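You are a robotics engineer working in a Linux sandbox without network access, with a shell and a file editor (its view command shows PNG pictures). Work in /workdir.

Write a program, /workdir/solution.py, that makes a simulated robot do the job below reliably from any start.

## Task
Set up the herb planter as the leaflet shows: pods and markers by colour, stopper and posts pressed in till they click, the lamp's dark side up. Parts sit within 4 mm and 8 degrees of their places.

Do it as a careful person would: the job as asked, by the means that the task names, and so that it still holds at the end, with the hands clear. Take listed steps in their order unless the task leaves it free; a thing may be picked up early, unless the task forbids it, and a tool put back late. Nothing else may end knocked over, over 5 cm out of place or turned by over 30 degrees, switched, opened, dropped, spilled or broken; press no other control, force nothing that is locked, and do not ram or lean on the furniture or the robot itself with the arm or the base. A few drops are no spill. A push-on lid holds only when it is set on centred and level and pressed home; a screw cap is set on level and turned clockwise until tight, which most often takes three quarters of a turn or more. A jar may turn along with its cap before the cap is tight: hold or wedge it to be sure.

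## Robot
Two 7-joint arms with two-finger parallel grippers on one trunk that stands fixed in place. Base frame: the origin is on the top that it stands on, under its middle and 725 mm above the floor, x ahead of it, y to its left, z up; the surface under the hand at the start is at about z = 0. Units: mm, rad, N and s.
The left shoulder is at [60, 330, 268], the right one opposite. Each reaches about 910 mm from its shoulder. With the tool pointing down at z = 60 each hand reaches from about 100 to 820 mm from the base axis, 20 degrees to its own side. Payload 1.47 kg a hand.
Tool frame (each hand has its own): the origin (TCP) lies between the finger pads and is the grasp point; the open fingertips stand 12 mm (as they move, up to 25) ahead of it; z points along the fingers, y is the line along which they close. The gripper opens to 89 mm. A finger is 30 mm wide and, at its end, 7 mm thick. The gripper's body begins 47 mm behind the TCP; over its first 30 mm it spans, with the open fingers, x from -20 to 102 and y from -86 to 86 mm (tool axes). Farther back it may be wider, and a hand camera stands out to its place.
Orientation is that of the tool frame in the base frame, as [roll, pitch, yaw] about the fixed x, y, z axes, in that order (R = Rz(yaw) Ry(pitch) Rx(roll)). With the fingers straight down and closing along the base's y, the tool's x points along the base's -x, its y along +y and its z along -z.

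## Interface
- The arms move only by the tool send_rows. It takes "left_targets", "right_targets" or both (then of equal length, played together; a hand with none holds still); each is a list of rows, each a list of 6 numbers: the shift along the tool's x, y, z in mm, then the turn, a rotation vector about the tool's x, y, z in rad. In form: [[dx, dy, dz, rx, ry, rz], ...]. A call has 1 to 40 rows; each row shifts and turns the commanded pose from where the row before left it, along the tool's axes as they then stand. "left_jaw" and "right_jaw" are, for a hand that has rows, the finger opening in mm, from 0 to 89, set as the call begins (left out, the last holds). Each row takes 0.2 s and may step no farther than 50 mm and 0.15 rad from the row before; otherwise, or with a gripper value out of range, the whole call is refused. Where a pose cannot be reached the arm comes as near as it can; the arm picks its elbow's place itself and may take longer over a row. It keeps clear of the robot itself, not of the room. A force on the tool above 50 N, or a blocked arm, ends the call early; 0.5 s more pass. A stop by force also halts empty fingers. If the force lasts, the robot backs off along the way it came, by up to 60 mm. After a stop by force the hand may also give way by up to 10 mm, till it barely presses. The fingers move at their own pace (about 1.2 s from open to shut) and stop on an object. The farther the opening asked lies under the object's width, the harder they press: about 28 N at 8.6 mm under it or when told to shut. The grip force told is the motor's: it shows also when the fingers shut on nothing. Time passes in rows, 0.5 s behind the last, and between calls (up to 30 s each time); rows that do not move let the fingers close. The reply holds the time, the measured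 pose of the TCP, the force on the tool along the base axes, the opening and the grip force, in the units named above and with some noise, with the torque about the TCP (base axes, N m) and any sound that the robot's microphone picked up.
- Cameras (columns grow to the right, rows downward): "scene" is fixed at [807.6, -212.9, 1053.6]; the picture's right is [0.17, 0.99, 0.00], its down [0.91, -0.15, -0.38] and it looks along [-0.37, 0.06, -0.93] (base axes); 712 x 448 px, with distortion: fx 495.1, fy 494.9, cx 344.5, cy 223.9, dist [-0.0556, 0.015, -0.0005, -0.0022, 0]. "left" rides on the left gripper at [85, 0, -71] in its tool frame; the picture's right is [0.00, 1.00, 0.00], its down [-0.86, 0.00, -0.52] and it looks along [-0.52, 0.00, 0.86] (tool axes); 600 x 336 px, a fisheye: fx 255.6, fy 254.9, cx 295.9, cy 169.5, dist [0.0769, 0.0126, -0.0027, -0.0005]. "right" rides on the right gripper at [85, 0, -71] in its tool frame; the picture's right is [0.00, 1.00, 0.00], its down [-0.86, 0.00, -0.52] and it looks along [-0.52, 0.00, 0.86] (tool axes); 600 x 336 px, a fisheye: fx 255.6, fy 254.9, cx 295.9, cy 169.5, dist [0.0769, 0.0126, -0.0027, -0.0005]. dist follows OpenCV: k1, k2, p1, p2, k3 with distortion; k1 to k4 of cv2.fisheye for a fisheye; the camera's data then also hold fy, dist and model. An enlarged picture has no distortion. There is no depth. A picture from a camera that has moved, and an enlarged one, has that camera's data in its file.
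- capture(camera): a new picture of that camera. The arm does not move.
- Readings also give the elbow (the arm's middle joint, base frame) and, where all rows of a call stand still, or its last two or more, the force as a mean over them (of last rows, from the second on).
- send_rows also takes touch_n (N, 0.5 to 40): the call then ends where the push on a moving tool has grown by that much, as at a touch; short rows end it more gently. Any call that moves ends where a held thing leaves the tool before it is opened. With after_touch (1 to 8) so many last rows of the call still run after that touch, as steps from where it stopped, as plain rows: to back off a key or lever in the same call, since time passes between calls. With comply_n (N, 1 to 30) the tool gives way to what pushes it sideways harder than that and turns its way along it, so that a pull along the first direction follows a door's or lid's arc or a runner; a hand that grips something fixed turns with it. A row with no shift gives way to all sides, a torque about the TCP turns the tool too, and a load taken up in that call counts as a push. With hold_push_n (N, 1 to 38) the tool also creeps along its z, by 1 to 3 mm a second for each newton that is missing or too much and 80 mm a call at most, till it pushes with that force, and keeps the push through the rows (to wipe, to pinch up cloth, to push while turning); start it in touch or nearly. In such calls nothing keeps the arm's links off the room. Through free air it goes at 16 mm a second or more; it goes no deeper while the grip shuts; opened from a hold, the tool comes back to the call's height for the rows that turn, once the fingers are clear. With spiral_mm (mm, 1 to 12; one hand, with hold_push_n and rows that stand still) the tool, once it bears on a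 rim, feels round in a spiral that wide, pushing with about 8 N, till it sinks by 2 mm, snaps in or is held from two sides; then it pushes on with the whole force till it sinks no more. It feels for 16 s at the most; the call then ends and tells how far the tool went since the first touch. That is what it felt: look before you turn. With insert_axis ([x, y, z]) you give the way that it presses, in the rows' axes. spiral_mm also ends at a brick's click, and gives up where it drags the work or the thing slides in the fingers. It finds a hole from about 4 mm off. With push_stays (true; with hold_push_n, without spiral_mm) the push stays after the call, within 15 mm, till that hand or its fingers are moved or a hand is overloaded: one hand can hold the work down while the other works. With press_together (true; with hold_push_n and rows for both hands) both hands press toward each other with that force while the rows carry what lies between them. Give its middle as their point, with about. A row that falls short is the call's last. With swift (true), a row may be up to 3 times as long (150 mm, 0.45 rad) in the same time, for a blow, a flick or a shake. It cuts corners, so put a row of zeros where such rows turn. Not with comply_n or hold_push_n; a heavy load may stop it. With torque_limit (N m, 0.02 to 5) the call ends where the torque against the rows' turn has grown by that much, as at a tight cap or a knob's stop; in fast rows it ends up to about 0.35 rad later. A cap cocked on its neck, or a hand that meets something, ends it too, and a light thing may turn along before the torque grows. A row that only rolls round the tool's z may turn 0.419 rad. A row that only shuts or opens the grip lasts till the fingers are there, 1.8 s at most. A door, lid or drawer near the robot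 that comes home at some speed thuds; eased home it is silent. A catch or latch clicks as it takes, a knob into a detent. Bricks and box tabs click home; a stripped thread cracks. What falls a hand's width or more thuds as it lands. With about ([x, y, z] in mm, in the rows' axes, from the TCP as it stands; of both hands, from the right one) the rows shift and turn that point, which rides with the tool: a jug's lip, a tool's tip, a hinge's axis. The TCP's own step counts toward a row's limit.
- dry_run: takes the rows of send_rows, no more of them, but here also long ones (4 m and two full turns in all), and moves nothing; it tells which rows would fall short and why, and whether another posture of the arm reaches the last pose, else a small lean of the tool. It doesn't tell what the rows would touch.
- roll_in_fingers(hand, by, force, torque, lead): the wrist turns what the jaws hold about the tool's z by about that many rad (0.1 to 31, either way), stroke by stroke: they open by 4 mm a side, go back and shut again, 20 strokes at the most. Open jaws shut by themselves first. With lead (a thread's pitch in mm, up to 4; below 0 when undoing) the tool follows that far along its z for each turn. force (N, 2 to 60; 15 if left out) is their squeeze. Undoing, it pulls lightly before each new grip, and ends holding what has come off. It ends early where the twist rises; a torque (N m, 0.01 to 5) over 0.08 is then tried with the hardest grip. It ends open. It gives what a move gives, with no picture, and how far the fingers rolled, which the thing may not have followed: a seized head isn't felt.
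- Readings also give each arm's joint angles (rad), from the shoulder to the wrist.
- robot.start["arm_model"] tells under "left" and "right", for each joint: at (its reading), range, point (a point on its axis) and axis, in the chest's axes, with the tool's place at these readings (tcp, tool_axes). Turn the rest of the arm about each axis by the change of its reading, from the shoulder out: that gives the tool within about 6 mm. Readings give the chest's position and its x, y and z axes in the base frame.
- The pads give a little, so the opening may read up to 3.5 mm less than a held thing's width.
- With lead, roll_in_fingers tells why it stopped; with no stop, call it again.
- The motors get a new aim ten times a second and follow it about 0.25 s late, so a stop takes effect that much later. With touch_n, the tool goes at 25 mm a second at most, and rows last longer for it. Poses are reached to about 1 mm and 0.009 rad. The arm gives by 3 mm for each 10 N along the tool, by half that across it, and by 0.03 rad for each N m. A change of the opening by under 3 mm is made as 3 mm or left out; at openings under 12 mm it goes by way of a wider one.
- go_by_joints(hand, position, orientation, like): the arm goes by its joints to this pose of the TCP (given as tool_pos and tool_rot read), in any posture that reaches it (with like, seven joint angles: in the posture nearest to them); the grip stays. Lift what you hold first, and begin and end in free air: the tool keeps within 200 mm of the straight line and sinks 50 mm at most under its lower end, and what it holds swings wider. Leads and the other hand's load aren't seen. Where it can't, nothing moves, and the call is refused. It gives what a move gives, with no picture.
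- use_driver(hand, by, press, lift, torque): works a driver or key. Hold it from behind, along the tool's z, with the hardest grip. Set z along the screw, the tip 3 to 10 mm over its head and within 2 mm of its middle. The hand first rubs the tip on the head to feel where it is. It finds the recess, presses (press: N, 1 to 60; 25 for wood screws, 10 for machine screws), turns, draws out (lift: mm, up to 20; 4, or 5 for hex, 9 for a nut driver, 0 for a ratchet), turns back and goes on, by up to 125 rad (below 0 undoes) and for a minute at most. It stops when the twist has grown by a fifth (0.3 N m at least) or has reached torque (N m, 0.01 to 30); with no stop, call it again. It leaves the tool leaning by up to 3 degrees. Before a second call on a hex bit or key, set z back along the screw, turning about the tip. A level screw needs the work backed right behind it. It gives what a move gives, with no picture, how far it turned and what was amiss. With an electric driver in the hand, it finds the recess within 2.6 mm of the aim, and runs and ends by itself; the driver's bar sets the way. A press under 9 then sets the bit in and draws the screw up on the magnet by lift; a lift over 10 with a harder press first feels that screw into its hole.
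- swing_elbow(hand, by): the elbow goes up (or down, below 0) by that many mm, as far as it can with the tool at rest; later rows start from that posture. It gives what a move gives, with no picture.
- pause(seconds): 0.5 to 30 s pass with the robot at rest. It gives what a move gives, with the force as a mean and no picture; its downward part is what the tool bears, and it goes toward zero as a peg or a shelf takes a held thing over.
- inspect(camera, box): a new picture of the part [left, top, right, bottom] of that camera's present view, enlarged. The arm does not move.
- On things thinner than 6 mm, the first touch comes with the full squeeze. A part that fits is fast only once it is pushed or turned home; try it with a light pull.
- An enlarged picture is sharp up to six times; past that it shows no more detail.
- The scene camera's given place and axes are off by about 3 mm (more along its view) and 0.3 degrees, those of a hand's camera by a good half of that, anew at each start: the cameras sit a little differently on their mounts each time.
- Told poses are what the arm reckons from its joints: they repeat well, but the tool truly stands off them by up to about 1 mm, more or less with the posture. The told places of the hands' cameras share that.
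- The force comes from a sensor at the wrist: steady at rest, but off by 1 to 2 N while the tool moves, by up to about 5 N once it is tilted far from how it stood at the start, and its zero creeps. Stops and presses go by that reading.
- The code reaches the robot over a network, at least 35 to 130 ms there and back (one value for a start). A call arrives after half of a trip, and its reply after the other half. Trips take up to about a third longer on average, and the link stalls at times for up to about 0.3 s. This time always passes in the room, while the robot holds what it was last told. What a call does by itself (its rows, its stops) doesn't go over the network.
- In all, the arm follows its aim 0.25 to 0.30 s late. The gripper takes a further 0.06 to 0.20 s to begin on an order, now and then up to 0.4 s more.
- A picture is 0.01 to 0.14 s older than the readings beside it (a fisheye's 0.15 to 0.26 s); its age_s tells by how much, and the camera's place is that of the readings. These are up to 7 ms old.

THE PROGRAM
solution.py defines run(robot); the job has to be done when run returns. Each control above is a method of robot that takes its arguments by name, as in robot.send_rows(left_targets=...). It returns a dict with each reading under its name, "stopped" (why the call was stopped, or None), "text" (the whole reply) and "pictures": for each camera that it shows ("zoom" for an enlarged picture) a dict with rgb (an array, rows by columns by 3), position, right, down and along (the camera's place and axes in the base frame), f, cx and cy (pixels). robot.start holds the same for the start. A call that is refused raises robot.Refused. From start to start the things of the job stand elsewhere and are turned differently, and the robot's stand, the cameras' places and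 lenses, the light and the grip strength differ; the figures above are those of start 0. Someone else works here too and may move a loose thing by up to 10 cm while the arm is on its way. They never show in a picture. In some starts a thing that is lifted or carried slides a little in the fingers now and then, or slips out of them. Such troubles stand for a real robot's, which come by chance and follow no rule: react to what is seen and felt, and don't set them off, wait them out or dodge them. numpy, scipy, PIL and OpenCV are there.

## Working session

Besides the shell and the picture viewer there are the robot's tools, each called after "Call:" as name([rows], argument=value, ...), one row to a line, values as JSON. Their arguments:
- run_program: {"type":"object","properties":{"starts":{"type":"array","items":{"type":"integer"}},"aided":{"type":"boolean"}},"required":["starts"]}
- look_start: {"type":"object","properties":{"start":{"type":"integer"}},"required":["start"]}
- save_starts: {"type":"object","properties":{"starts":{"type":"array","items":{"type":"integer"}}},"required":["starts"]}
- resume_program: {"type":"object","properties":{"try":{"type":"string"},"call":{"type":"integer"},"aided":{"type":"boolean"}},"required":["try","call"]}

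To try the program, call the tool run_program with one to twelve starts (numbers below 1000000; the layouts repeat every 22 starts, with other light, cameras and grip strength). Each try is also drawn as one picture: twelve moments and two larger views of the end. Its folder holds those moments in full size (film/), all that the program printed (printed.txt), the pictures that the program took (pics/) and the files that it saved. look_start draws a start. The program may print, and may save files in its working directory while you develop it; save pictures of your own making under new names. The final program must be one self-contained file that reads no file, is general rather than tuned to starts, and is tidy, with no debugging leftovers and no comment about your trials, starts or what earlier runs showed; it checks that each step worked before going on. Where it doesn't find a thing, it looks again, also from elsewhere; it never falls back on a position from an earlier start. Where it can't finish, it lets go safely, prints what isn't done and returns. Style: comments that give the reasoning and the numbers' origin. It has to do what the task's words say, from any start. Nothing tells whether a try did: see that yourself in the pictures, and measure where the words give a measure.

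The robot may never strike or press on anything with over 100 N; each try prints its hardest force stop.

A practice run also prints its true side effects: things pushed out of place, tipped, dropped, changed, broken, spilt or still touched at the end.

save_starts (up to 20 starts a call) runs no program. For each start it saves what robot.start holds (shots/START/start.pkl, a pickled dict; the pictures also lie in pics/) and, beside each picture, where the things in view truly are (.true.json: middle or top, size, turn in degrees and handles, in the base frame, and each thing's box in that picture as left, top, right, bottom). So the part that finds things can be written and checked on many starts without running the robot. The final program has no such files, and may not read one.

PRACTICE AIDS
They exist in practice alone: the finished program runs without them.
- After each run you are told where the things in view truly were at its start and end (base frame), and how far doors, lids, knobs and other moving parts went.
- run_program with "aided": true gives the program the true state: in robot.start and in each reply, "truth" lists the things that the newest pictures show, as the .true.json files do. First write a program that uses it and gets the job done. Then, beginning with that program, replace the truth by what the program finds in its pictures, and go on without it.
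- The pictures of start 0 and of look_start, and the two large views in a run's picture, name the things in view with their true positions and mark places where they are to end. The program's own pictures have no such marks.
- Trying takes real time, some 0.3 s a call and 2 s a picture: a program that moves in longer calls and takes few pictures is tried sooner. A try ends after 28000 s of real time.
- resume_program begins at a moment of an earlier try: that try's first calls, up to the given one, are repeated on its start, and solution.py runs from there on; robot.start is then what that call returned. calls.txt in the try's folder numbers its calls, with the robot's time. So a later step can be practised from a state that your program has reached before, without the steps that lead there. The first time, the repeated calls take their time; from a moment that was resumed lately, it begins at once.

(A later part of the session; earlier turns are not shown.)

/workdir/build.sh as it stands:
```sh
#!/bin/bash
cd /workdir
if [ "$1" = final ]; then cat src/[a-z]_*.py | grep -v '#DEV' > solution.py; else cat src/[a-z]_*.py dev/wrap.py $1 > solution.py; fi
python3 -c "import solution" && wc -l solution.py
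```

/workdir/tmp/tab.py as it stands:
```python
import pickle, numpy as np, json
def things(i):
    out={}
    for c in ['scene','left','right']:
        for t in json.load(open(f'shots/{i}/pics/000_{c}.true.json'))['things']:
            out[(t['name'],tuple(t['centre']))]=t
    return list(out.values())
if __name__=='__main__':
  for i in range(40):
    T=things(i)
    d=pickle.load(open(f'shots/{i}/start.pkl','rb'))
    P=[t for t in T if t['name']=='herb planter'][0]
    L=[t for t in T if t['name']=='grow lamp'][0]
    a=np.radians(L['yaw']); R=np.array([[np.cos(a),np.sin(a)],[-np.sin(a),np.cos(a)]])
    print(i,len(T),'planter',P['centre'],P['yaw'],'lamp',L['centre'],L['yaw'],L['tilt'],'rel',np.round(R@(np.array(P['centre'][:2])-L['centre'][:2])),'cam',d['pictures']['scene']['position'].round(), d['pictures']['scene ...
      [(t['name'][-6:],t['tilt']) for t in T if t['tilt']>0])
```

```bash
cd /workdir && python3 tmp/v5.py 0 v && (python3 tmp/t7.py 0 1 2 3 4 5 6 7 8 9 10 > tmp/a.txt 2>&1 & python3 tmp/t7.py 11 12 13 14 15 16 17 18 19 20 21 > tmp/b.txt 2>&1; wait); cat tmp/a.txt tmp/b.txt | cut -c1-220; cat tmp/t7.py
```

```text
0 s0.80 pushed/original 95@-0.09 90@-0.14 limit -0.97 rest [-0.62 -0.27  0.    1.88  0.    1.53 -0.32] start j1 1.203
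1 s0.67 pushed/original 131@-0.48 126@-0.47 limit -1.55 rest [-0.62 -0.27  0.    1.88  0.    1.53 -0.32] start j1 -1.054
2 s0.96 pushed/original 115@0.55 117@0.55 limit -0.36 rest [-0.14 -0.3  -0.4   1.88 -0.11  1.53 -0.22] start j1 1.066
3 s1.00 pushed/original 129@0.71 123@0.81 limit -0.22 rest [ 0.   -0.32 -0.51  1.88 -0.15  1.54 -0.18] start j1 1.082
4 s0.54 pushed/original 117@0.58 93@0.72 limit -0.09 rest [ 0.13 -0.34 -0.6   1.88 -0.19  1.55 -0.14] start j1 1.367
5 s0.88 pushed/original 125@0.29 129@0.29 limit -0.68 rest [-0.46 -0.27 -0.14  1.89 -0.04  1.53 -0.29] start j1 1.426
6 s0.86 pushed/original 103@0.02 102@-0.02 limit -0.96 rest [-0.62 -0.27  0.    1.89  0.    1.53 -0.32] start j1 1.037
7 s0.99 pushed/original 121@0.45 121@0.50 limit -0.43 rest [-0.21 -0.29 -0.34  1.88 -0.1   1.53 -0.23] start j1 1.093
8 s0.81 pushed/original 116@0.56 111@0.67 limit -0.21 rest [ 0.01 -0.32 -0.51  1.88 -0.15  1.54 -0.18] start j1 1.285
9 s0.94 pushed/original 122@-0.14 123@-0.22 limit -1.28 rest [-0.62 -0.27  0.    1.88  0.    1.53 -0.32] start j1 1.073
10 s0.75 pushed/original 113@0.48 105@0.57 limit -0.22 rest [-0.   -0.32 -0.5   1.88 -0.15  1.54 -0.18] start j1 0.803
11 s0.73 pushed/original 124@0.62 124@0.56 limit -0.36 rest [-0.14 -0.3  -0.4   1.88 -0.11  1.53 -0.22] start j1 0.717
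12 s0.97 pushed/original 139@-0.13 144@-0.16 limit -2.00 rest [-0.62 -0.27  0.    1.88 -0.    1.53 -0.32] start j1 1.129
13 s0.93 pushed/original 348@0.41 344@0.40 limit -2.00 rest [-0.62 -0.27  0.    1.88 -0.    1.53 -0.32] start j1 0.531
14 s0.25 pushed/original 113@0.43 107@0.19 limit -0.28 rest [-0.06 -0.31 -0.46  1.88 -0.13  1.54 -0.2 ] start j1 1.248
15 s0.92 pushed/original 123@-0.00 116@-0.03 limit -1.05 rest [-0.62 -0.27  0.    1.88  0.    1.53 -0.32] start j1 1.066
16 s0.87 pushed/original 123@0.51 127@0.56 limit -0.48 rest [-0.26 -0.29 -0.3   1.89 -0.08  1.53 -0.24] start j1 1.34
17 s1.00 pushed/original 125@0.68 109@1.04 limit 0.05 rest [ 0.27 -0.38 -0.7   1.88 -0.24  1.56 -0.09] start j1 1.082
18 s0.97 pushed/original 381@0.35 381@0.35 limit -2.00 rest [-0.62 -0.27  0.    1.88  0.    1.53 -0.32] start j1 0.445
19 s0.96 pushed/original 112@0.44 107@0.59 limit -0.26 rest [-0.04 -0.31 -0.47  1.88 -0.14  1.54 -0.19] start j1 1.25
20 s0.96 pushed/original 133@0.78 132@0.92 limit -0.18 rest [ 0.04 -0.32 -0.54  1.88 -0.16  1.54 -0.17] start j1 1.094
21 s0.79 pushed/original 136@0.78 113@0.81 limit 0.11 rest [ 0.33 -0.41 -0.74  1.88 -0.27  1.57 -0.07] start j1 1.011
[ 0.37 -0.42 -0.77  1.88 -0.28  1.57 -0.05]
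0 R R R j R[basket 2.9 30/60] R R R R R R R R R R R L R 6.5
1 R R R R R R R R R R R R R R R R 7.6
2 R R R j R[basket 3.1 15/75 stage] R R R R R L L L L L L R R R 10.1
3 R R R R R R R R L L L L L L L L 5.5
4 R R R R R R R R L L L L L R R R 5.1
5 R R R R R R R L L L L L R R R R 4.9
6 R R R R R R R R R R R R R R R R 5.4
7 R R R R R R R L L L L L L R R R 5.8
8 R R R R R R R L L L L L R R R R 4.7
9 R R R R[basket 3.3 47/45] R R R R R R R R R R R R R 9.4
10 R R R R L R L L L L L L L L L L 7.1
11 R R R R L L L L L L L L L L L L 5.7
12 R R R R R R R R R R R R R R R R 5.7
13 L[basket 2.3 30/30] j L[basket 3.8 45/45] j L[basket 3.2 45/45] L L L L L L L L R R L L L L 9.9
14 R R R R R R R R L L L L R R R R 6.1
15 R R R R R R R R R R R R R R R R 5.5
16 R R R R R R R R L L L L L R R R 5.1
17 R R R R[basket 2.7 45/45] R L R L L L[dome 1.3 15/15 shift] L L L L L L L 11.5
18 L[basket 2.2 30/30] j L[basket 3.0 45/45] L L[basket 2.9 30/60] L L L L L L L L R R L L L L 11.7
19 R R j R[basket 2.8 30/60] R R R R R L L L L R R R R 5.7
20 R R R R R R R L L L L L L L R R 4.3
21 R R R R R R R R L R R R R R R R 6.8
from lib import *
from tab import things
class R_: pass
def true_world(k):
    truth=things(k); d=pickle.load(open(f'shots/{k}/start.pkl','rb')); r=R_(); r.start=d
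    arms=[Arm(r,s) for s in('left','right')]
    Lt=true_pose([t for t in truth if t['name']=='grow lamp'][0]); Pt=true_pose([t for t in truth if t['name']=='herb planter'][0])
    B=Thing(BOARD,Lt@pose([0,-85,-52]))
    try: F=pickle.load(open(f'tmp/fix{k}.pkl','rb'))
    except FileNotFoundError:
        ov=View(undist(d['pictures']['scene']),np.eye(4),sum((a.solids(a.joints,a.tool) for a in arms),Solids()))
        L=find_around(LEAFLET,apply(B.pose,[0,220,0]),250,[B.pose[:3,:3]@turn(a*Z)@turn(LEAFLET_SLOPE*X) for a in np.arange(-.6,.61,.05)],ov,Solids())
        F=dict(leaflet=L.pose,table=apply(B.pose,[[-600,-180,0],[420,-180,0],[420,500,0],[-600,500,0]])); pickle.dump(F,open(f'tmp/fix{k}.pkl','wb'))
    W=World(Thing(PLANTER,Pt),B,Thing(LEAFLET,F['leaflet']),F['table'])
    for t in truth:
        if t['name']=='herb planter' or 'post' in t['name']: continue
        sh=shape_of(t['name']).with_holder; T=true_pose(t); c=np.array(t['centre'])
        if t['tilt']>0:
            u=apply(inverse(B.pose),c); o=np.abs(u[:2])-[340,150]; i=o.argmax(); out=B.pose[:3,i]*np.sign(u[i])
            R=turn(np.radians(t['tilt'])*np.cross(Z,out)); T=pose(c-R@sh.middle,R)
        W.parts.append(Thing(sh,T))
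    W.parts+=[Thing(POST.with_holder,Lt@pose([u,30,-40])) for u in(-180,200)]
    for a in arms: a.keep_shoulder_off(W.leaflet); a.aim=a.tool=a.rest; a.joints=a.posture(a.rest)
    return W,arms
if __name__=='__main__':
  for k in (map(int,sys.argv[1:]) if sys.argv[1:] else range(22)):
    W,arms=true_world(k%22)
    if k>=22:
        V=true_world((k//22+k)%22)[0]; M=W.board.pose@inverse(V.board.pose); W.parts=V.parts; W.planter=V.planter
        for q in [W.planter,*W.parts]: q.pose=M@q.pose
    P=Planner(W,arms); P.unseen=Solids(); t0=time.time(); out=[]
    def go(a,T,op):
        for o in arms:
            if o is not a and o.aim is not o.rest and T is not a.rest: go(o,o.rest,60)
        p=P.route(a,T,op)
        if p is None: out.append('NOROUTE'+('rest' if T is a.rest else 'load' if a.load else '')); print('   ',a.side,a.aim[:3,3],T[:3,3]); why(P,a,T,op)
        elif a.load and not a.keeps_posture(p[0][-1].joints,p[1]+p[2]): out.append('j')
        a.aim=a.tool=T; j=a.posture(T); a.joints=a.joints if j is None else j; a.opening=op
    for seat in leaflet_steps(W.planter,HERBS):
        c=[p for p in W.parts if p.kind is seat.kind and not p.seat]
        if not c: out.append('-'); continue
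        p=min(c,key=lambda p:p.tilt+norm(p.middle-seat.pose[:3,3])/1000)
        for it in range(3):
            m=P.next_move(c,seat)
            if not m.arm: out.append(f'FAIL {p.kind.name} {p.middle.round()} {apply(inverse(W.board.pose),p.middle).round()} t{p.tilt:.1f}'); break
            p,st,G,op=m.detail; w=G.width; a=m.arm; sh=P.way_out(p); go(a,backed(m.tool,STAND_OFF),op)
            g=G.tool
            if p.shape is not p.kind: W.empty_holders.append(Seat(p.kind,W.board,inverse(W.board.pose)@p.pose,20.))
            p.shape=p.kind; a.load=p; a.load_pose=inverse(g); a.aim=shifted(m.tool,sh+35*Z); a.opening=w; a.joints=a.follow(a.joints,a.aim)
            pl=P.place(a,Grip(g,w),st,P.obstacles(a))
            go(a,shifted(pl.tool,(st.depth-pl.detail[2,3]+OVER_SEAT)*Z),w); a.load=None; a.aim=backed(pl.tool,STAND_OFF); a.joints=a.follow(a.joints,a.aim); p.pose=st.pose
            l=[int(round(np.degrees(angle(T[:3,2],-Z)))) for T in(m.tool,pl.tool)]
            out.append(a.side[0].upper()+(f'[{p.kind.name[-6:]} {m.cost:.1f} {l[0]}/{l[1]}'+(' stage' if st is not seat else '')+(' shift' if sh.any() else '')+']' if m.cost>2.2 or max(l)>30 or sh.any() else ''))
            if st is seat: break
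        p.pose=seat.pose; p.seat=seat; p.shape=p.kind
    print(k,' '.join(out),round(time.time()-t0,1),flush=True)
```

```bash
cd /workdir && cat src/g_job.py
```

```text
# ---------------------------------------------------------------------------------------- the job

ATTEMPTS = 9  # at each step


class Job:
    def __init__(self, robot):
        self.robot = robot
        self.arms = [Arm(robot, side) for side in ("left", "right")]
        self.scene_error = np.eye(4)
        self.world = self.planner = None
        self.steps = []
        self.origin = None  # the seat from which the part in the hand was taken
        self.misses = []  # for each time that part has not gone in, the thing whose hole it missed

    # ---- pictures

    def scene_view(self, frame):
        picture = self.robot.inspect(camera="scene", box=[int(v) for v in frame])["pictures"]["zoom"]
        return View(picture, self.scene_error, sum((arm.solids(arm.joints, arm.tool) for arm in self.arms), Solids()))

    def whole_scene(self):
        height, width = np.shape(self.robot.start["pictures"]["scene"]["rgb"])[:2]
        return self.scene_view([0, 0, width - 1, height - 1])

    def scene_tiles(self):
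        """Overlapping views, each about 600 mm wide, of the table within the arms' reach."""
        plain = View(self.robot.start["pictures"]["scene"], np.eye(4), Solids())
        places = self.world.work_area()
        pixels = plain.pixels(places[plain.border(places) > 0])
        whole = np.array(plain.image.shape[1::-1]) - 1
        size = whole * min(1.0, 600 / plain.pixel_size(self.world.planter.middle) / whole[0])
        overlap = 0.17 * size[0]
        last = np.clip(pixels.max(0) - size, 0, whole - size)
        first = np.minimum(pixels.min(0), last)
        counts = np.ceil((last - first) / (size - overlap)).astype(int) + 1
        corners = np.array(list(itertools.product(*map(np.linspace, first, last, counts))))
        return [self.scene_view([*corner, *(corner + size)]) for corner in corners
                if (np.abs(pixels - corner - size / 2) < (size - overlap) / 2).all(1).any()]

    def hand_view(self, arm, points, settled=False):
        """An enlarged picture of the points from the arm's camera."""
        if not settled:  # the picture is up to 0.26 s older than the pose told with it
            arm.read(self.robot.pause(seconds=0.6))
        lens = self.robot.start["pictures"][arm.side]
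        local = apply(inverse(arm.tool @ arm.camera), points)
        off_axis = np.arctan2(norm(local[:, :2], axis=1), local[:, 2])[:, None]
        pixels = lens["f"] * off_axis * (1 + lens["dist"][0] * off_axis ** 2) * unit(local[:, :2])
        # Beyond 200 pixels from the middle the fisheye's picture is stretched too much when it is flattened.
        pixels = np.clip(pixels, -200, 200) + [lens["cx"], lens["cy"]]
        pixels = np.clip(pixels, 12, np.array(np.shape(lens["rgb"])[1::-1]) - 13)
        frame = [int(v) for v in (*(pixels.min(0) - 12), *(pixels.max(0) + 12))]
        picture = self.robot.inspect(camera=arm.side, box=frame)["pictures"]["zoom"]
        return View(picture, arm.mount_error, gripper(round(arm.opening))[0].moved(arm.tool))

    def close_up(self, arm, thing, margin, settled=False):
        points = apply(thing.pose, thing.shape.points[::5])
        return self.hand_view(arm, np.vstack([points + shift for shift in radial(around(6), margin)]), settled)

    # ---- moving about

    def go(self, arm, goal, opening=None):
        """Takes the hand to `goal` on a free path, after the other arm has gone to its rest."""
        for other in self.arms:
            if other is not arm and goal is not arm.rest:
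                self.park(other)
        route = self.planner.route(arm, goal, opening or 0)
        if route is None and goal is not arm.rest:  # there may be no room here for the hand to turn
            self.park(arm)
            route = self.planner.route(arm, goal, opening or 0)
        if route is None:
            log('noroute', arm.side, arm.joints, arm.aim[:3, 3], goal[:3, 3], goal[:3, 2], arm.posture(goal)); pickle.dump((arm.side, arm.aim, goal, opening), open(f'noroute{SPY.n}.pkl', 'wb')); log('nr', views=[self.whole_scene()])  #DEV
            raise Trouble(f"no free path for the {arm.side} hand")
        arm.travel(*route, opening)

    def park(self, arm):
        if arm.aim is not arm.rest:
            self.go(arm, arm.rest)

    def view_from_near(self, thing, margin, preference=lambda sight: 0.0):
        """Takes a free hand to where it sees the thing well, and returns its view; None if there is no such place."""
        choice = self.planner.viewpoint([arm for arm in self.arms if not arm.load], thing, preference)
        if not choice.arm:
            return None
        with self.planner.trying(choice):
            self.go(choice.arm, choice.tool, WIDE)
        return self.close_up(choice.arm, thing, margin)

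    def views_from_two_sides(self, part):
        """One picture cannot tell a part's height; two can, if they are taken some 45 degrees apart.

        Each of them should also show an end of a round part, or the face of a marker.
        """
        views, axis = [], part.pose[:3, 2 if part.kind.is_round else 1]

        def preference(sight):
            alike = sum(max(0.0, 0.8 - angle(sight, view.eye - part.middle)) for view in views)
            return 3 * alike + 3 * max(0.0, 0.45 - abs(sight @ axis))

        for _ in range(2):
            views += filter(None, [self.view_from_near(part, 25, preference)])
        return views

    def slanting_views(self, part):
        """Two views of a part on the planter, at right angles to each other: any lean shows in one of them."""
        views = []

        def preference(sight):
            alike = sum(abs(np.cos(heading(sight) - heading(view.eye - part.middle))) for view in views)
            return 3 * max(0.0, 0.75 - angle(sight, Z)) + 1.5 * alike ** 2

        for _ in range(2):
            view = self.view_from_near(part, 25, preference)
            if view is None:
                raise Trouble(f"no view of the {part.kind.name}")
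            views.append(view)
        arm = next(arm for arm in self.arms if arm.aim is not arm.rest)
        self.measure_planter(arm)
        return views

    # ---- finding things

    def survey(self):
        """Finds everything, reads the leaflet, and learns how the cameras truly sit."""
        for arm in self.arms:  # nothing is known yet, so the hands first rise above whatever may stand there
            arm.move(shifted(arm.aim, max(0.0, arm.rest[2, 3] - arm.aim[2, 3]) * Z), step=48)
            here, rest = Step(arm.aim, arm.joints), Step(arm.rest, arm.posture(arm.rest))
            arm.travel([here], arm.across(here, rest), [rest])
        world = find_world(self.whole_scene())
        if world is None:
            raise Trouble("the planter is not to be seen")
        self.world, self.planner = world, Planner(world, self.arms)
        for arm in self.arms:
            arm.keep_shoulder_off(world.leaflet)
            self.calibrate_hand(arm)
            self.park(arm)
        whole, *tiles = scene = [self.whole_scene(), *self.scene_tiles()]
        self.scene_error, _ = calibrate(scene, world.planter.pose, Solids(), [3, 3, 5] + [0.005] * 3,
                                        [0.3] * 3 + [0.001] * 3)
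        for thing in (world.board, world.leaflet):
            thing.pose = Fit(thing.shape, thing.pose, scene, world.planter.solids, STANDING, reach=14).pose
        world.search(tiles)
        log('survey', report(self), self.scene_error[:3, 3], views=scene)  #DEV
        self.sweep(whole.eye)
        herbs = read_leaflet(world.leaflet, whole)
        if herbs is None:
            panel = Thing(PATCH, world.leaflet.pose @ pose([105, 48, 0]))
            herbs = read_leaflet(world.leaflet, self.view_from_near(panel, 0) or whole)
        log('leaflet', herbs)  #DEV
        if herbs is None:
            raise Trouble("the leaflet cannot be read")
        self.planner.unseen = Solids()
        self.steps = leaflet_steps(world.planter, herbs)

    def calibrate_hand(self, arm):
        """Seen with the wrist at three rolls, the planter stays in one place only if the camera's place is right."""
        world, rolls, views = self.world, (-1.4, 0.0, 1.4), []
        choice = self.planner.viewpoint([arm], world.planter, rolls=rolls)
        if choice.arm:
            for roll in rolls:
                self.go(arm, choice.tool @ spin(roll), WIDE)
                views.append(self.close_up(arm, world.planter, 10))
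            rough = Fit(PLANTER, world.planter.pose, views, Solids(), STANDING, reach=14).pose
            mount_error, T = calibrate(views, rough, world.solids(world.planter), [1.7] * 3 + [0.003] * 3, STANDING)
            shares = [Fit(PLANTER, T, [view], Solids(), UNMOVED).share for view in views]
            log('calib', arm.side, mount_error[:3, 3], np.array(shares), vs_truth(Thing(PLANTER, T)))  #DEV
            if min(shares) < 0.35:
                raise Trouble("the planter is not where it was seen")
            arm.mount_error, world.planter.pose = mount_error, T

    def look_again(self):
        """After trouble: finds out what the hands still hold and where everything is now."""
        for arm in self.arms:
            if arm.load and not self.still_holds(arm):
                self.note_loss(arm)
        for arm in self.arms:
            self.park(arm)
        whole, tiles = self.whole_scene(), self.scene_tiles()
        self.world.update(whole, tiles, [arm.load for arm in self.arms])
        log('again', report(self), views=[whole, *tiles])  #DEV
        self.sweep(whole.eye)

    def note_loss(self, arm):
        """A part that has left the fingers may be anywhere; if it was over its seat, it may well have fallen in."""
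        world, part, arm.load = self.world, arm.load, None
        world.dropped.add(part.kind)
        world.forget(part)
        arm.move(backed(arm.aim, 30), GRIPS[part.kind][0] + WIDER_TO_RELEASE)
        seat = next(seat for seat in self.steps if not seat.part)
        if norm((part.middle - seat.pose[:3, 3])[:2]) > 25:
            return
        fallen = Thing(part.kind, seat.pose)
        world.parts.append(fallen)
        views = self.slanting_views(fallen)
        found = self.find_in(seat, fallen, views)
        log('fallen', found, vs_truth(found), views=views)  #DEV
        if found.share > 0.66:  # the edges round an empty seat can account for half of a part's
            fallen.seat, seat.part = seat, fallen
            return
        world.parts.remove(fallen)
        if part.kind.is_squat:
            found = find_perched(part.kind, fallen.middle + 25 * Z, views, world.solids())
            log('perched', found, vs_truth(found), views=views)  #DEV
            world.parts += [found] * (found.share > LIKELY and world.plausible(found))

    def sweep(self, scene_eye):
        """Seeks missing parts with the hand cameras: first where they were last and where the scene camera is blind."""
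        world = self.world
        places = world.work_area()
        places = places[world.solids().distances(places).min(0) > 5]
        urge = np.exp(np.minimum(world.board.margin(places), 0) / 100)  # how likely a part is to be at each place
        urge *= 1 + 10 * world.solids().hide(places, scene_eye)
        for part in world.vanished[-1:]:
            urge += 30 * np.exp(-norm((places - part.middle)[:, :2], axis=1) / 80)
        neighbours = norm(places[:, None] - places, axis=2) < 80
        for _ in range(14):
            if not any(map(world.missing, KIT)):
                break
            best = np.argmax(neighbours @ urge)
            urge[neighbours[best]] *= 0.3
            view = self.view_from_near(Thing(PATCH, pose(places[best] * [1, 1, 0])), 40)
            if view:
                world.search([view])
                log('sweep', places[best], report(self), views=[view])  #DEV
                urge[(view.border(places) > 40) & ~(world.solids() + view.robot_solids).hide(places, view.eye)] *= 0.2

    def measure(self, part, views):
        """Updates a loose part's pose from hand views of where it was last seen."""
        world, kind, others = self.world, part.kind, self.world.solids(part)
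        steps = np.arange(-30, 31, kind.grain)
        pixels = views[0].pixels(apply(part.pose, kind.spot) + np.array(list(itertools.product(steps, steps, [0]))))
        found = world.anyhow(kind, views, pixels, others)
        if len(views) > 1 and kind in world.dropped:  # it may have come to rest on anything
            anywhere = best_fit(kind, [(0, part.pose), (0, found.pose)], views, others, FREE)
            found = anywhere if anywhere.merit > found.merit + 0.1 * found.samples else found
        log('measure', kind.name, found, 'moved', found.middle - part.middle, vs_truth(found), views=views)  #DEV
        if found.share < DOUBTFUL:
            world.forget(part)
            raise Trouble(f"the {kind.name} is no longer where it was")
        turned = found.pose[:3, 0] @ part.pose[:3, 0] < 0  # its outline is the same from both sides
        part.shape, part.pose = found.shape, found.pose @ spin(turned * np.pi)

    def measure_planter(self, arm):
        """The planter is light, and each part that goes in may shift it a little."""
        planter = self.world.planter
        views = [self.close_up(arm, planter, 5, settled=True)]
        found = Fit(PLANTER, planter.pose, views, self.world.solids(planter), UNMOVED)
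        log('planter', found, found.middle - planter.middle, vs_truth(found), views=views)  #DEV
        if found.samples >= 20:
            if found.share < LIKELY:
                raise Trouble("the planter is no longer where it was")
            self.world.move_planter(found.pose)

    # ---- taking a part

    def fetch(self, seat):
        """Picks up a part for the seat. Returns the arm that has it and the seat to take it to."""
        world, studied = self.world, {}
        parts = [part for part in world.parts if part.kind is seat.kind and not part.seat]
        parts = [part for part in parts if norm((part.middle - seat.pose[:3, 3])[:2]) < 45] or parts  # in the way
        if not parts:
            raise Trouble(f"no {seat.kind.name} is to be found")

        def needs_study(part):
            return part not in studied and (part.tilt > 0.02 or part.kind in world.dropped)

        part = min(parts, key=lambda part: part.tilt)
        for _ in range(7):
            if needs_study(part):
                studied[part] = self.views_from_two_sides(part)
                if studied[part]:
                    self.measure(part, studied[part])
            choice = self.planner.next_move(parts, seat)
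            if not choice.arm:
                if part.shape is part.kind:
                    self.shove(part)
                raise Trouble(f"the {seat.kind.name} cannot be taken from where it was found")
            arm, (part, target, grip, opening) = choice.arm, choice.detail
            log('plan', arm.side, choice.cost, choice.tool[:3, 3], choice.tool[:3, 2], opening, 'direct' if target is seat else 'STAGE')  #DEV
            if needs_study(part):
                continue
            with self.planner.trying(choice):
                self.go(arm, backed(choice.tool, STAND_OFF), opening)
                planned = Thing(part.shape, part.pose)
                self.measure(part, [self.close_up(arm, part, 25), *studied.get(part, [])])
                change = rotvec(part.pose[:3, :3] @ planned.pose[:3, :3].T)
                if part.kind.is_round:
                    change = swing(planned.pose[:3, 2], part.pose[:3, 2])
                if norm(part.middle - planned.middle) < 5 and norm(change) < 0.12:  # else the grasp is planned anew
                    self.grasp(arm, part, grip, pose(part.middle, turn(change)) @ shifted(choice.tool, -planned.middle))
                    return arm, target
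        raise Trouble(f"the {seat.kind.name} does not stay in its place")

    def shove(self, part):
        """Pushes a part out of a gap with the shut fingers. It may turn or roll, so it has to be sought anew."""
        choice = self.planner.shove(part)
        log('shove', choice.cost, choice.detail)  #DEV
        if choice.arm:
            arm = choice.arm
            self.planner.failed.append(choice)  # should it be needed again, it has not worked
            self.go(arm, shifted(choice.tool, STAND_OFF * Z), 0)
            arm.set_fingers(0)
            if not arm.move(choice.tool, touch_n=5)["stopped"]:
                arm.move(shifted(choice.tool, choice.detail), touch_n=5)
                part.pose = shifted(part.pose, arm.tool[:3, 3] - choice.tool[:3, 3])
                self.world.forget(part)
                arm.move(shifted(arm.aim, -6 * unit(choice.detail)))
            arm.move(shifted(arm.aim, STAND_OFF * Z), step=20)

    def grasp(self, arm, part, grip, tool):
        world, kind, width = self.world, part.kind, grip.width

        def give_up(reason):
            arm.move(backed(tool, STAND_OFF), step=20)
            raise Trouble(reason)

        arm.move(backed(tool, 45))
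        if arm.move(tool, touch_n=7)["stopped"]:
            give_up(f"the fingers met something beside the {kind.name}")
        arm.settle(tool, [10 * Z])
        view = self.close_up(arm, part, 10)
        last_look = Fit(part.shape, part.pose, [view], world.solids(part), UNMOVED)
        log('last', last_look, last_look.middle - part.middle, views=[view])  #DEV
        if last_look.share < 0.25 and last_look.samples >= 24:
            give_up(f"the {kind.name} is not between the fingers")
        arm.set_fingers(max(0, width - 12))  # 8.6 mm under its width give the full squeeze
        log('grip', arm.opening, arm.squeeze, arm.force)  #DEV
        if not -4.5 < arm.opening - width < 2:
            arm.set_fingers(width + WIDER_TO_RELEASE)
            give_up(f"the fingers did not close on the {kind.name}")
        shift = self.planner.way_out(part)
        in_holder = part.shape is not kind
        depth = RING_TOP if in_holder and kind is not LAMP else 0.0
        self.origin = Seat(kind, world.board, inverse(world.board.pose) @ part.pose, depth)
        if in_holder:
            world.empty_holders.append(self.origin)
        # The pads centre the part and turn it square to themselves, which undoes some of the hand's error.
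        error = inverse(arm.tool) @ tool
        error = pose(error[:3, 3] * [1, 0, 1], turn(rotvec(error[:3, :3]) * Y))
        arm.load, arm.load_pose, part.shape, self.misses = part, error @ inverse(grip.tool), kind, []
        if shift.any():
            arm.move(shifted(tool, shift + 0.7 * Z), step=6)
        if arm.move(shifted(tool, shift + 35 * Z), step=12)["stopped"]:
            raise Trouble(f"the {kind.name} did not come up")

    def still_holds(self, arm):
        arm.read(self.robot.pause(seconds=0.6))
        return arm.squeeze > 8 and arm.opening > 1.5

    def measure_load(self, arm):
        """Updates the pose of the part in the fingers, and tells whether it has slid."""
        part, kind = arm.load, arm.load.kind
        if not self.still_holds(arm):
            raise Trouble(f"the {kind.name} has slipped out")
        view = self.close_up(arm, part, 20, settled=True)
        found = find_in_fingers(kind, part.pose, backed(arm.tool, -12), view, was_pushed=bool(self.misses))
        change = norm(apply(found.pose, kind.points) - apply(part.pose, kind.points), axis=1).max()
        log('load', found, 'change', change, 'was', vs_truth(part), 'now', vs_truth(found), views=[view])  #DEV
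        part.pose, arm.load_pose = found.pose, inverse(arm.tool) @ found.pose
        return change > 4

    # ---- putting it in

    def carry(self, arm, wanted):
        """Brings the part over the wanted seat or, if it does not go in as it is held, over a free spot.

        Returns that seat and the part's pose in it at which to let go.
        """
        part, planner = arm.load, self.planner
        for _ in range(3):
            grip = Grip(inverse(arm.load_pose), round(arm.opening))
            seats = [wanted, *planner.stands(part), self.origin, *planner.rests(part, self.origin.pose[:3, :3])]
            for seat in (seat for seat in seats if not seat.depth or self.misses.count(seat.on) < 2):
                choice = planner.place(arm, grip, seat, planner.obstacles(arm))
                if choice.arm:
                    break
            else:
                raise Trouble(f"no way to put the {part.kind.name} down")
            with planner.trying(choice):
                self.go(arm, shifted(choice.tool, (seat.depth + OVER_SEAT - choice.detail[2, 3]) * Z))
            if not self.measure_load(arm):
                break
        return seat, choice.detail

    def insert(self, arm, seat, end):
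        """Lowers the part into the seat by feel, till it has the pose `end` there, and lets go."""
        part, clicks, width = arm.load, arm.clicks, round(arm.opening)

        def tool_at(height):
            return shifted(seat.pose @ end @ inverse(arm.load_pose), (height - end[2, 3]) * Z)

        def height():
            return part.pose[2, 3] - seat.pose[2, 3]

        def line_up(height):
            arm.move(tool_at(height), step=10)
            arm.settle(tool_at(height), apply(arm.load_pose, np.outer([-0.45, 0.45], part.kind.size * X)))

        def lower():
            """Down to where a sliding part is let go, else till it bears, even if it has risen in the fingers."""
            way = (end[2, 3] or -18) - height()
            return arm.move(shifted(arm.aim, way * Z), step=3, touch_n=7 if seat.depth else 3)["stopped"]

        def caught():
            """A part that bears when it is over half way in is home, and has only slid in the fingers."""
            return height() > max(0.45 * seat.depth or 8, end[2, 3] + 2.5)

        on_planter = seat.on is self.world.planter
        if on_planter:
            self.measure_planter(arm)
        line_up(seat.depth + 5)
        bears = lower()
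        log('down', end[2, 3], height(), bears is not None, arm.force, vs_truth(part))  #DEV
        if caught():  # it may only have grazed a rim
            bears = lower()
            log('again down', height(), bears is not None, arm.force)  #DEV
        for _ in range(1 + (part.kind is DOME)):  # a dome can catch twice, on the pod and on the basket
            if seat.depth and caught() and self.still_holds(arm):
                arm.feel_for_hole()
                log('spiral', height(), arm.force, (inverse(seat.pose) @ part.pose)[:3, 3])  #DEV
                if part.kind is DOME and not caught():  # let go off centre, it tips into the well
                    line_up(4)
                bears = lower()
        try:
            if self.still_holds(arm):
                if on_planter:
                    self.measure_planter(arm)
                if not (bears or end[2, 3]) or caught() and height() > seat.depth - 11:
                    raise Trouble(f"the {part.kind.name} does not go in")
                if seat.clicks and arm.clicks == clicks:
                    arm.press_till_click()
                    log('press', height(), arm.force, vs_truth(part))  #DEV
        except Trouble:
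            self.misses.append(seat.on)
            arm.move(tool_at(seat.depth + OVER_SEAT), step=10)
            raise
        seat.awaits_click = seat.clicks and arm.clicks == clicks
        arm.load, part.pose = None, seat.pose
        if on_planter:
            part.seat, seat.part = seat, part
        else:
            self.planner.used_rests.append(seat.pose)
            if not (seat.depth or part.kind.is_squat):  # without a holder it may fall over
                self.world.dropped.add(part.kind)
        arm.set_fingers(width + WIDER_TO_RELEASE)
        arm.move(backed(arm.aim, STAND_OFF), step=20)

    def press(self, seat):
        """Presses on the part in the seat with shut fingers: till it clicks, or just lightly to free a jam.

        Tells whether its top was found as low as it should be.
        """
        choice = self.planner.press(seat)
        if not choice.arm:
            raise Trouble(f"no way to press the {seat.kind.name}")
        arm, clicks = choice.arm, choice.arm.clicks
        with self.planner.trying(choice):
            self.go(arm, shifted(choice.tool, (seat.depth + 10) * Z), 0)
            arm.set_fingers(0)
            arm.move(shifted(choice.tool, -3 * Z), step=3, touch_n=6)
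            low_enough = apart(arm.tool, choice.tool) < 4
            if seat.awaits_click and low_enough and arm.clicks == clicks:
                arm.press_till_click()
            log('fingerpress', arm.tool[2, 3] - choice.tool[2, 3], arm.force)  #DEV
            arm.move(shifted(choice.tool, STAND_OFF * Z), step=20)
        seat.awaits_click &= arm.clicks == clicks
        return low_enough

    def find_in(self, seat, part, views):
        under = [other for other in self.world.parts if part.kind is DOME and norm(other.middle - part.middle) < 35]
        return find_in_seat(part.kind, seat.pose, views, self.world.solids(part, *under))

    def sits_right(self, seat, views):
        """Whether the views show the part home, with a margin to the 4 mm and 8 degrees that are allowed."""
        part = seat.part
        found = self.find_in(seat, part, views)
        off = inverse(seat.pose) @ found.pose
        turned = angle(off[:3, 2], Z) if part.kind.is_round else norm(rotvec(off[:3, :3]))
        log('check', found, off[:3, 3], turned, vs_truth(Thing(part.kind, seat.pose)), views=views)  #DEV
        enough = DOUBTFUL if len(views) > 1 else 0.65  # from one side, a wrong pose can account for half of the edges
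        right = found.share > enough and norm(off[:3, 3]) < 3.2 and turned < 0.1
        part.pose = seat.pose if right else found.pose
        return right

    def fill(self, seat):
        """Does one step of the leaflet, and checks it."""
        log('=====', seat.kind.name)  #DEV
        for _ in range(4):  # the part may have to be put down and taken anew on the way
            if not seat.part:
                holding = [(arm, seat) for arm in self.arms if arm.load]
                arm, target = holding[0] if holding else self.fetch(seat)
                self.insert(arm, *self.carry(arm, target))
                one_look_tells = seat.part and not seat.awaits_click and seat.kind is not DOME  # a dome is too faint
                if one_look_tells and self.sits_right(seat, [self.close_up(arm, seat.part, 15)]):
                    return
        part = seat.part
        if not part:
            raise Trouble(f"the {seat.kind.name} cannot be held so that it goes in")
        right = self.sits_right(seat, self.slanting_views(part))
        if seat.awaits_click or part.pose[2, 3] > seat.pose[2, 3] + 2:
            low_enough = self.press(seat)
            right = self.sits_right(seat, self.slanting_views(part)) and low_enough
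        if seat.clicks and not seat.awaits_click:  # what has clicked is home, and a pull would lift the planter
            part.pose = seat.pose
        elif not right:  # it is taken up again like any loose part
            part.seat = seat.part = None
            self.world.dropped.add(part.kind)
            raise Trouble(f"the {part.kind.name} does not sit right")
        elif seat.awaits_click:
            raise Trouble(f"the {part.kind.name} has not clicked")

    def withdraw(self):
        """Puts back what a hand still holds, and takes the hands away."""
        for arm in self.arms:
            if arm.load and self.still_holds(arm):
                self.insert(arm, *self.carry(arm, self.origin))
            self.park(arm)

    def insist(self, step, *arguments):
        """Runs a step, after trouble again with a new look round; tells whether it came to its end."""
        for attempt in range(ATTEMPTS):
            try:
                if attempt and self.steps:
                    self.look_again()
                step(*arguments)
                return True
            except (Trouble, self.robot.Refused, ValueError) as trouble:  # the last: a view with nothing to fit
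                print(f"Setback: {trouble}.")
                if isinstance(trouble, ValueError): import traceback; log('CRASH', traceback.format_exc())  #DEV
                log('TROUBLE', trouble)  #DEV
        return False


def run(robot):
    job = Job(robot)
    if not job.insist(job.survey):
        print("Not done: all steps, as the things could not be made out.")
        return
    left = list(itertools.dropwhile(lambda seat: job.insist(job.fill, seat), job.steps))
    job.insist(job.withdraw)
    print(f"Not done: {', '.join(seat.kind.name for seat in left)}." if left else "The planter is set up.")
```

```bash
cd /workdir && python3 tmp/v5.py 5 && (python3 tmp/t7.py 0 1 2 3 4 5 6 7 8 9 10 > tmp/a.txt 2>&1 & python3 tmp/t7.py 11 12 13 14 15 16 17 18 19 20 21 > tmp/b.txt 2>&1; wait); cat tmp/a.txt tmp/b.txt | cut -c1-220; python3 tmp/v5.py 0; ./build.sh; cat dev/wrap.py | head -90
```

```text
[ 0.37 -0.42 -0.77  1.88 -0.28  1.57 -0.05]
0 R R R j R[basket 2.9 30/60] R R R R R R R R R R R L R 6.6
1 R R R R R R R R R R R R R R R R 7.5
2 R R R R[basket 3.5 47/45] R R R R L L L L L L R R R 8.3
3 R R R R R R R R L L L L L L L L 5.3
4 R R R R R R R R L L L L L R R R 5.0
5 R R R R R R R L L L L L R R R R 4.9
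6 R R R R R R R R R R R R R R R R 5.3
7 R R R R R R R L L L L L L R R R 6.0
8 R R R R R R R L L L L L R R R R 4.7
9 R R R R[basket 3.3 47/45] R R R R R R R R R R R R R 7.5
10 R R R R L R L L L L L L L L L L 6.4
11 R R R R L L L L L L L L L L L L 5.8
12 R R R R R R R R R R R R R R R R 5.6
13 L[basket 2.3 30/30] j L[basket 3.8 45/45] j L[basket 3.2 45/45] L L L L L L L L R R L L L L 9.7
14 R R R R R R R R L L L L R R R R 5.9
15 R R R R R R R R R R R R R R R R 5.4
16 R R R R R R R R L L L L L R R R 4.9
17 R R R R[basket 2.7 45/45] R L R L L L[dome 1.3 15/15 shift] L L L L L L L 12.0
18 L[basket 2.2 30/30] j L[basket 3.0 45/45] R L[basket 3.2 30/60] L L L L L L L L R R L L L L 10.8
19 R R j R[basket 2.8 30/60] R R R R R L L L L R R R R 5.1
20 R R R R R R R L L L L L L L R R 3.9
21 R R R R R R R R L R R R R R R R 7.7
[ 0.37 -0.42 -0.77  1.88 -0.28  1.57 -0.05]
2133 solution.py


# ---- development wrapper
import pickle, time, traceback, os
np.set_printoptions(precision=2, suppress=True, linewidth=200)
class Spy:
    def __init__(s, robot):
        s.r, s.start, s.n, s.t = robot, robot.start, 0, 0.0; s.Refused = robot.Refused
        s.truth = list(robot.start.get('truth') or []); s.f = open('calls.log', 'w'); s.fresh = []
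    def __getattr__(s, name):
        def call(**kw):
            r = getattr(s.r, name)(**kw); s.n += 1; s.t = r.get('time_s', s.t)
            for p in (r.get('pictures') or {}).values(): p['n'] = s.n
            k = {a: (len(b) if 'targets' in a else np.round(b, 2).tolist() if isinstance(b, list) else b) for a, b in kw.items()}
            if name == 'go_by_joints' and np.abs(np.subtract(r[kw['hand'] + '_joint angles'], kw['like'])).max() > .2: log('POSTURE', np.array(kw['like']), np.array(r[kw['hand'] + '_joint angles']))
            odd = [l for l in r['text'].split('\n') if l and not l.startswith(('left_', 'right_', 'chest', 'time_s', 'left joints', 'right joints', 'truth', 'stops so far'))]
            print(s.n, s.t, name, k, '|'.join(odd)[:600] if name != 'inspect' else '', file=s.f, flush=True)
            odd = [l for l in odd if 'by as much as was asked' not in l]
            if name in ('send_rows', 'pause', 'go_by_joints') and odd and VERBOSE(odd): log('   >>', '|'.join(odd)[:400])
            if r.get('truth'): s.update(r['truth'])
            return r
        return call
    def update(s, new):
        s.fresh = new; old = list(s.truth); rest = []
        for t in new:
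            c = [o for o in old if o['name'] == t['name'] and norm(np.subtract(o['centre'], t['centre'])) < 2.5]
            if c: old.remove(c[0])
            else: rest.append(t)
        for t in rest:
            c = sorted([o for o in old if o['name'] == t['name']], key=lambda o: norm(np.subtract(o['centre'], t['centre'])))
            if c:
                s.truth.remove(c[0])
                if CUR[0] is None or shape_of(t['name']).name != CUR[0]: log('   TRUTH MOVED', t['name'], c[0]['centre'], '->', t['centre'], t['tilt'])
            s.truth.append(t)
CUR = [None]
def VERBOSE(odd): return True
def shape_of(n):
    w = n.split()
    if 'pod' in w: return PODS[w[0]]
    if 'marker' in w: return MARKERS[w[0]]
    return dict(planter=PLANTER, basket=BASKET, dome=DOME, lamp=LAMP, stopper=STOPPER, post=POST)[w[-1]]
def vs_truth(th):
    c = [t for t in SPY.fresh if shape_of(t['name']) is th.kind]
    if not c: return 'T?'
    t = min(c, key=lambda t: norm(th.middle - t['centre']))
    y = '' if th.kind.is_round else f" dyaw {np.degrees(wrap(heading(th.pose[:, 0]) - np.radians(t['yaw']))):.1f}"
    return f"T{(th.middle - t['centre']).round(1)} tilt {np.degrees(th.tilt):.0f}/{t['tilt']}{y}"
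def report(job):
    out = []; left = list(job.world.parts)
    for t in SPY.truth:
        if t['name'] == 'herb planter': continue
        p = min([p for p in left if p.kind is shape_of(t['name'])], key=lambda p: norm(p.middle - t['centre']), default=None)
        if p is None or norm(p.middle - t['centre']) > 25: out.append(f"MISSED {t['name']} {t['centre']}"); continue
        left.remove(p); e = norm(p.middle - t['centre'])
        if e > 4 or abs(np.degrees(p.tilt) - t['tilt']) > 5: out.append(f"{p.kind.name} e{e:.0f} tilt {np.degrees(p.tilt):.0f}/{t['tilt']}")
    return '; '.join(out + [f"{p.kind.name} {p.middle.round()} t{p.tilt:.1f}" for p in left if SPY.truth or p.tilt > .02] + [f'missing {k.name}' for k in KIT if job.world.missing(k)])
def dump(t): return (t.shape.name, t.shape is not t.kind, t.pose)
def log(*a, views=None):
    if a[0] == '=====': CUR[0] = a[1]
    f = lambda x: f's{x.share:.2f}/{x.samples}' if isinstance(x, Fit) else f'{x:.2f}' if isinstance(x, float) else str(x)
    print(f'{SPY.n} {SPY.t:.0f}s', ' '.join(' '.join(map(f, a)).split()), file=LOG, flush=True)
    if views:
        W = JOB[0].world
        pickle.dump(dict(tag=a[0], views=[(v.n, v.camera, vars(v.robot_solids)) for v in views], fits=[dump(x) for x in a if isinstance(x, Thing)],
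            things=[dump(t) for t in [W.planter, W.board, W.leaflet] + W.parts], table=W.table_outline, holders=[(h.kind.name, h.local, h.depth) for h in W.empty_holders], truth=SPY.fresh,
            arms=[(x.side, x.tool, x.load_pose if x.load else None, x.joints, x.opening) for x in JOB[0].arms]), LOOKS); LOOKS.flush()
_vi = View.__init__
def _v(self, picture, *a): _vi(self, picture, *a); self.n = picture.get('n', 0)
View.__init__ = _v
_ji = Job.__init__; JOB = [None]
def _j(self, *a): JOB[0] = self; _ji(self, *a)
Job.__init__ = _j
_run = run
def run(robot):
    global SPY, LOG, LOOKS
    SPY = Spy(robot); LOG = open('log.txt', 'w'); LOOKS = open('looks.pkl', 'wb'); t0 = time.time(); c0 = time.process_time()
    try: _run(SPY)
    except Exception: log('CRASH', traceback.format_exc())
    log('END real', time.time() - t0, 'cpu', time.process_time() - c0)
```

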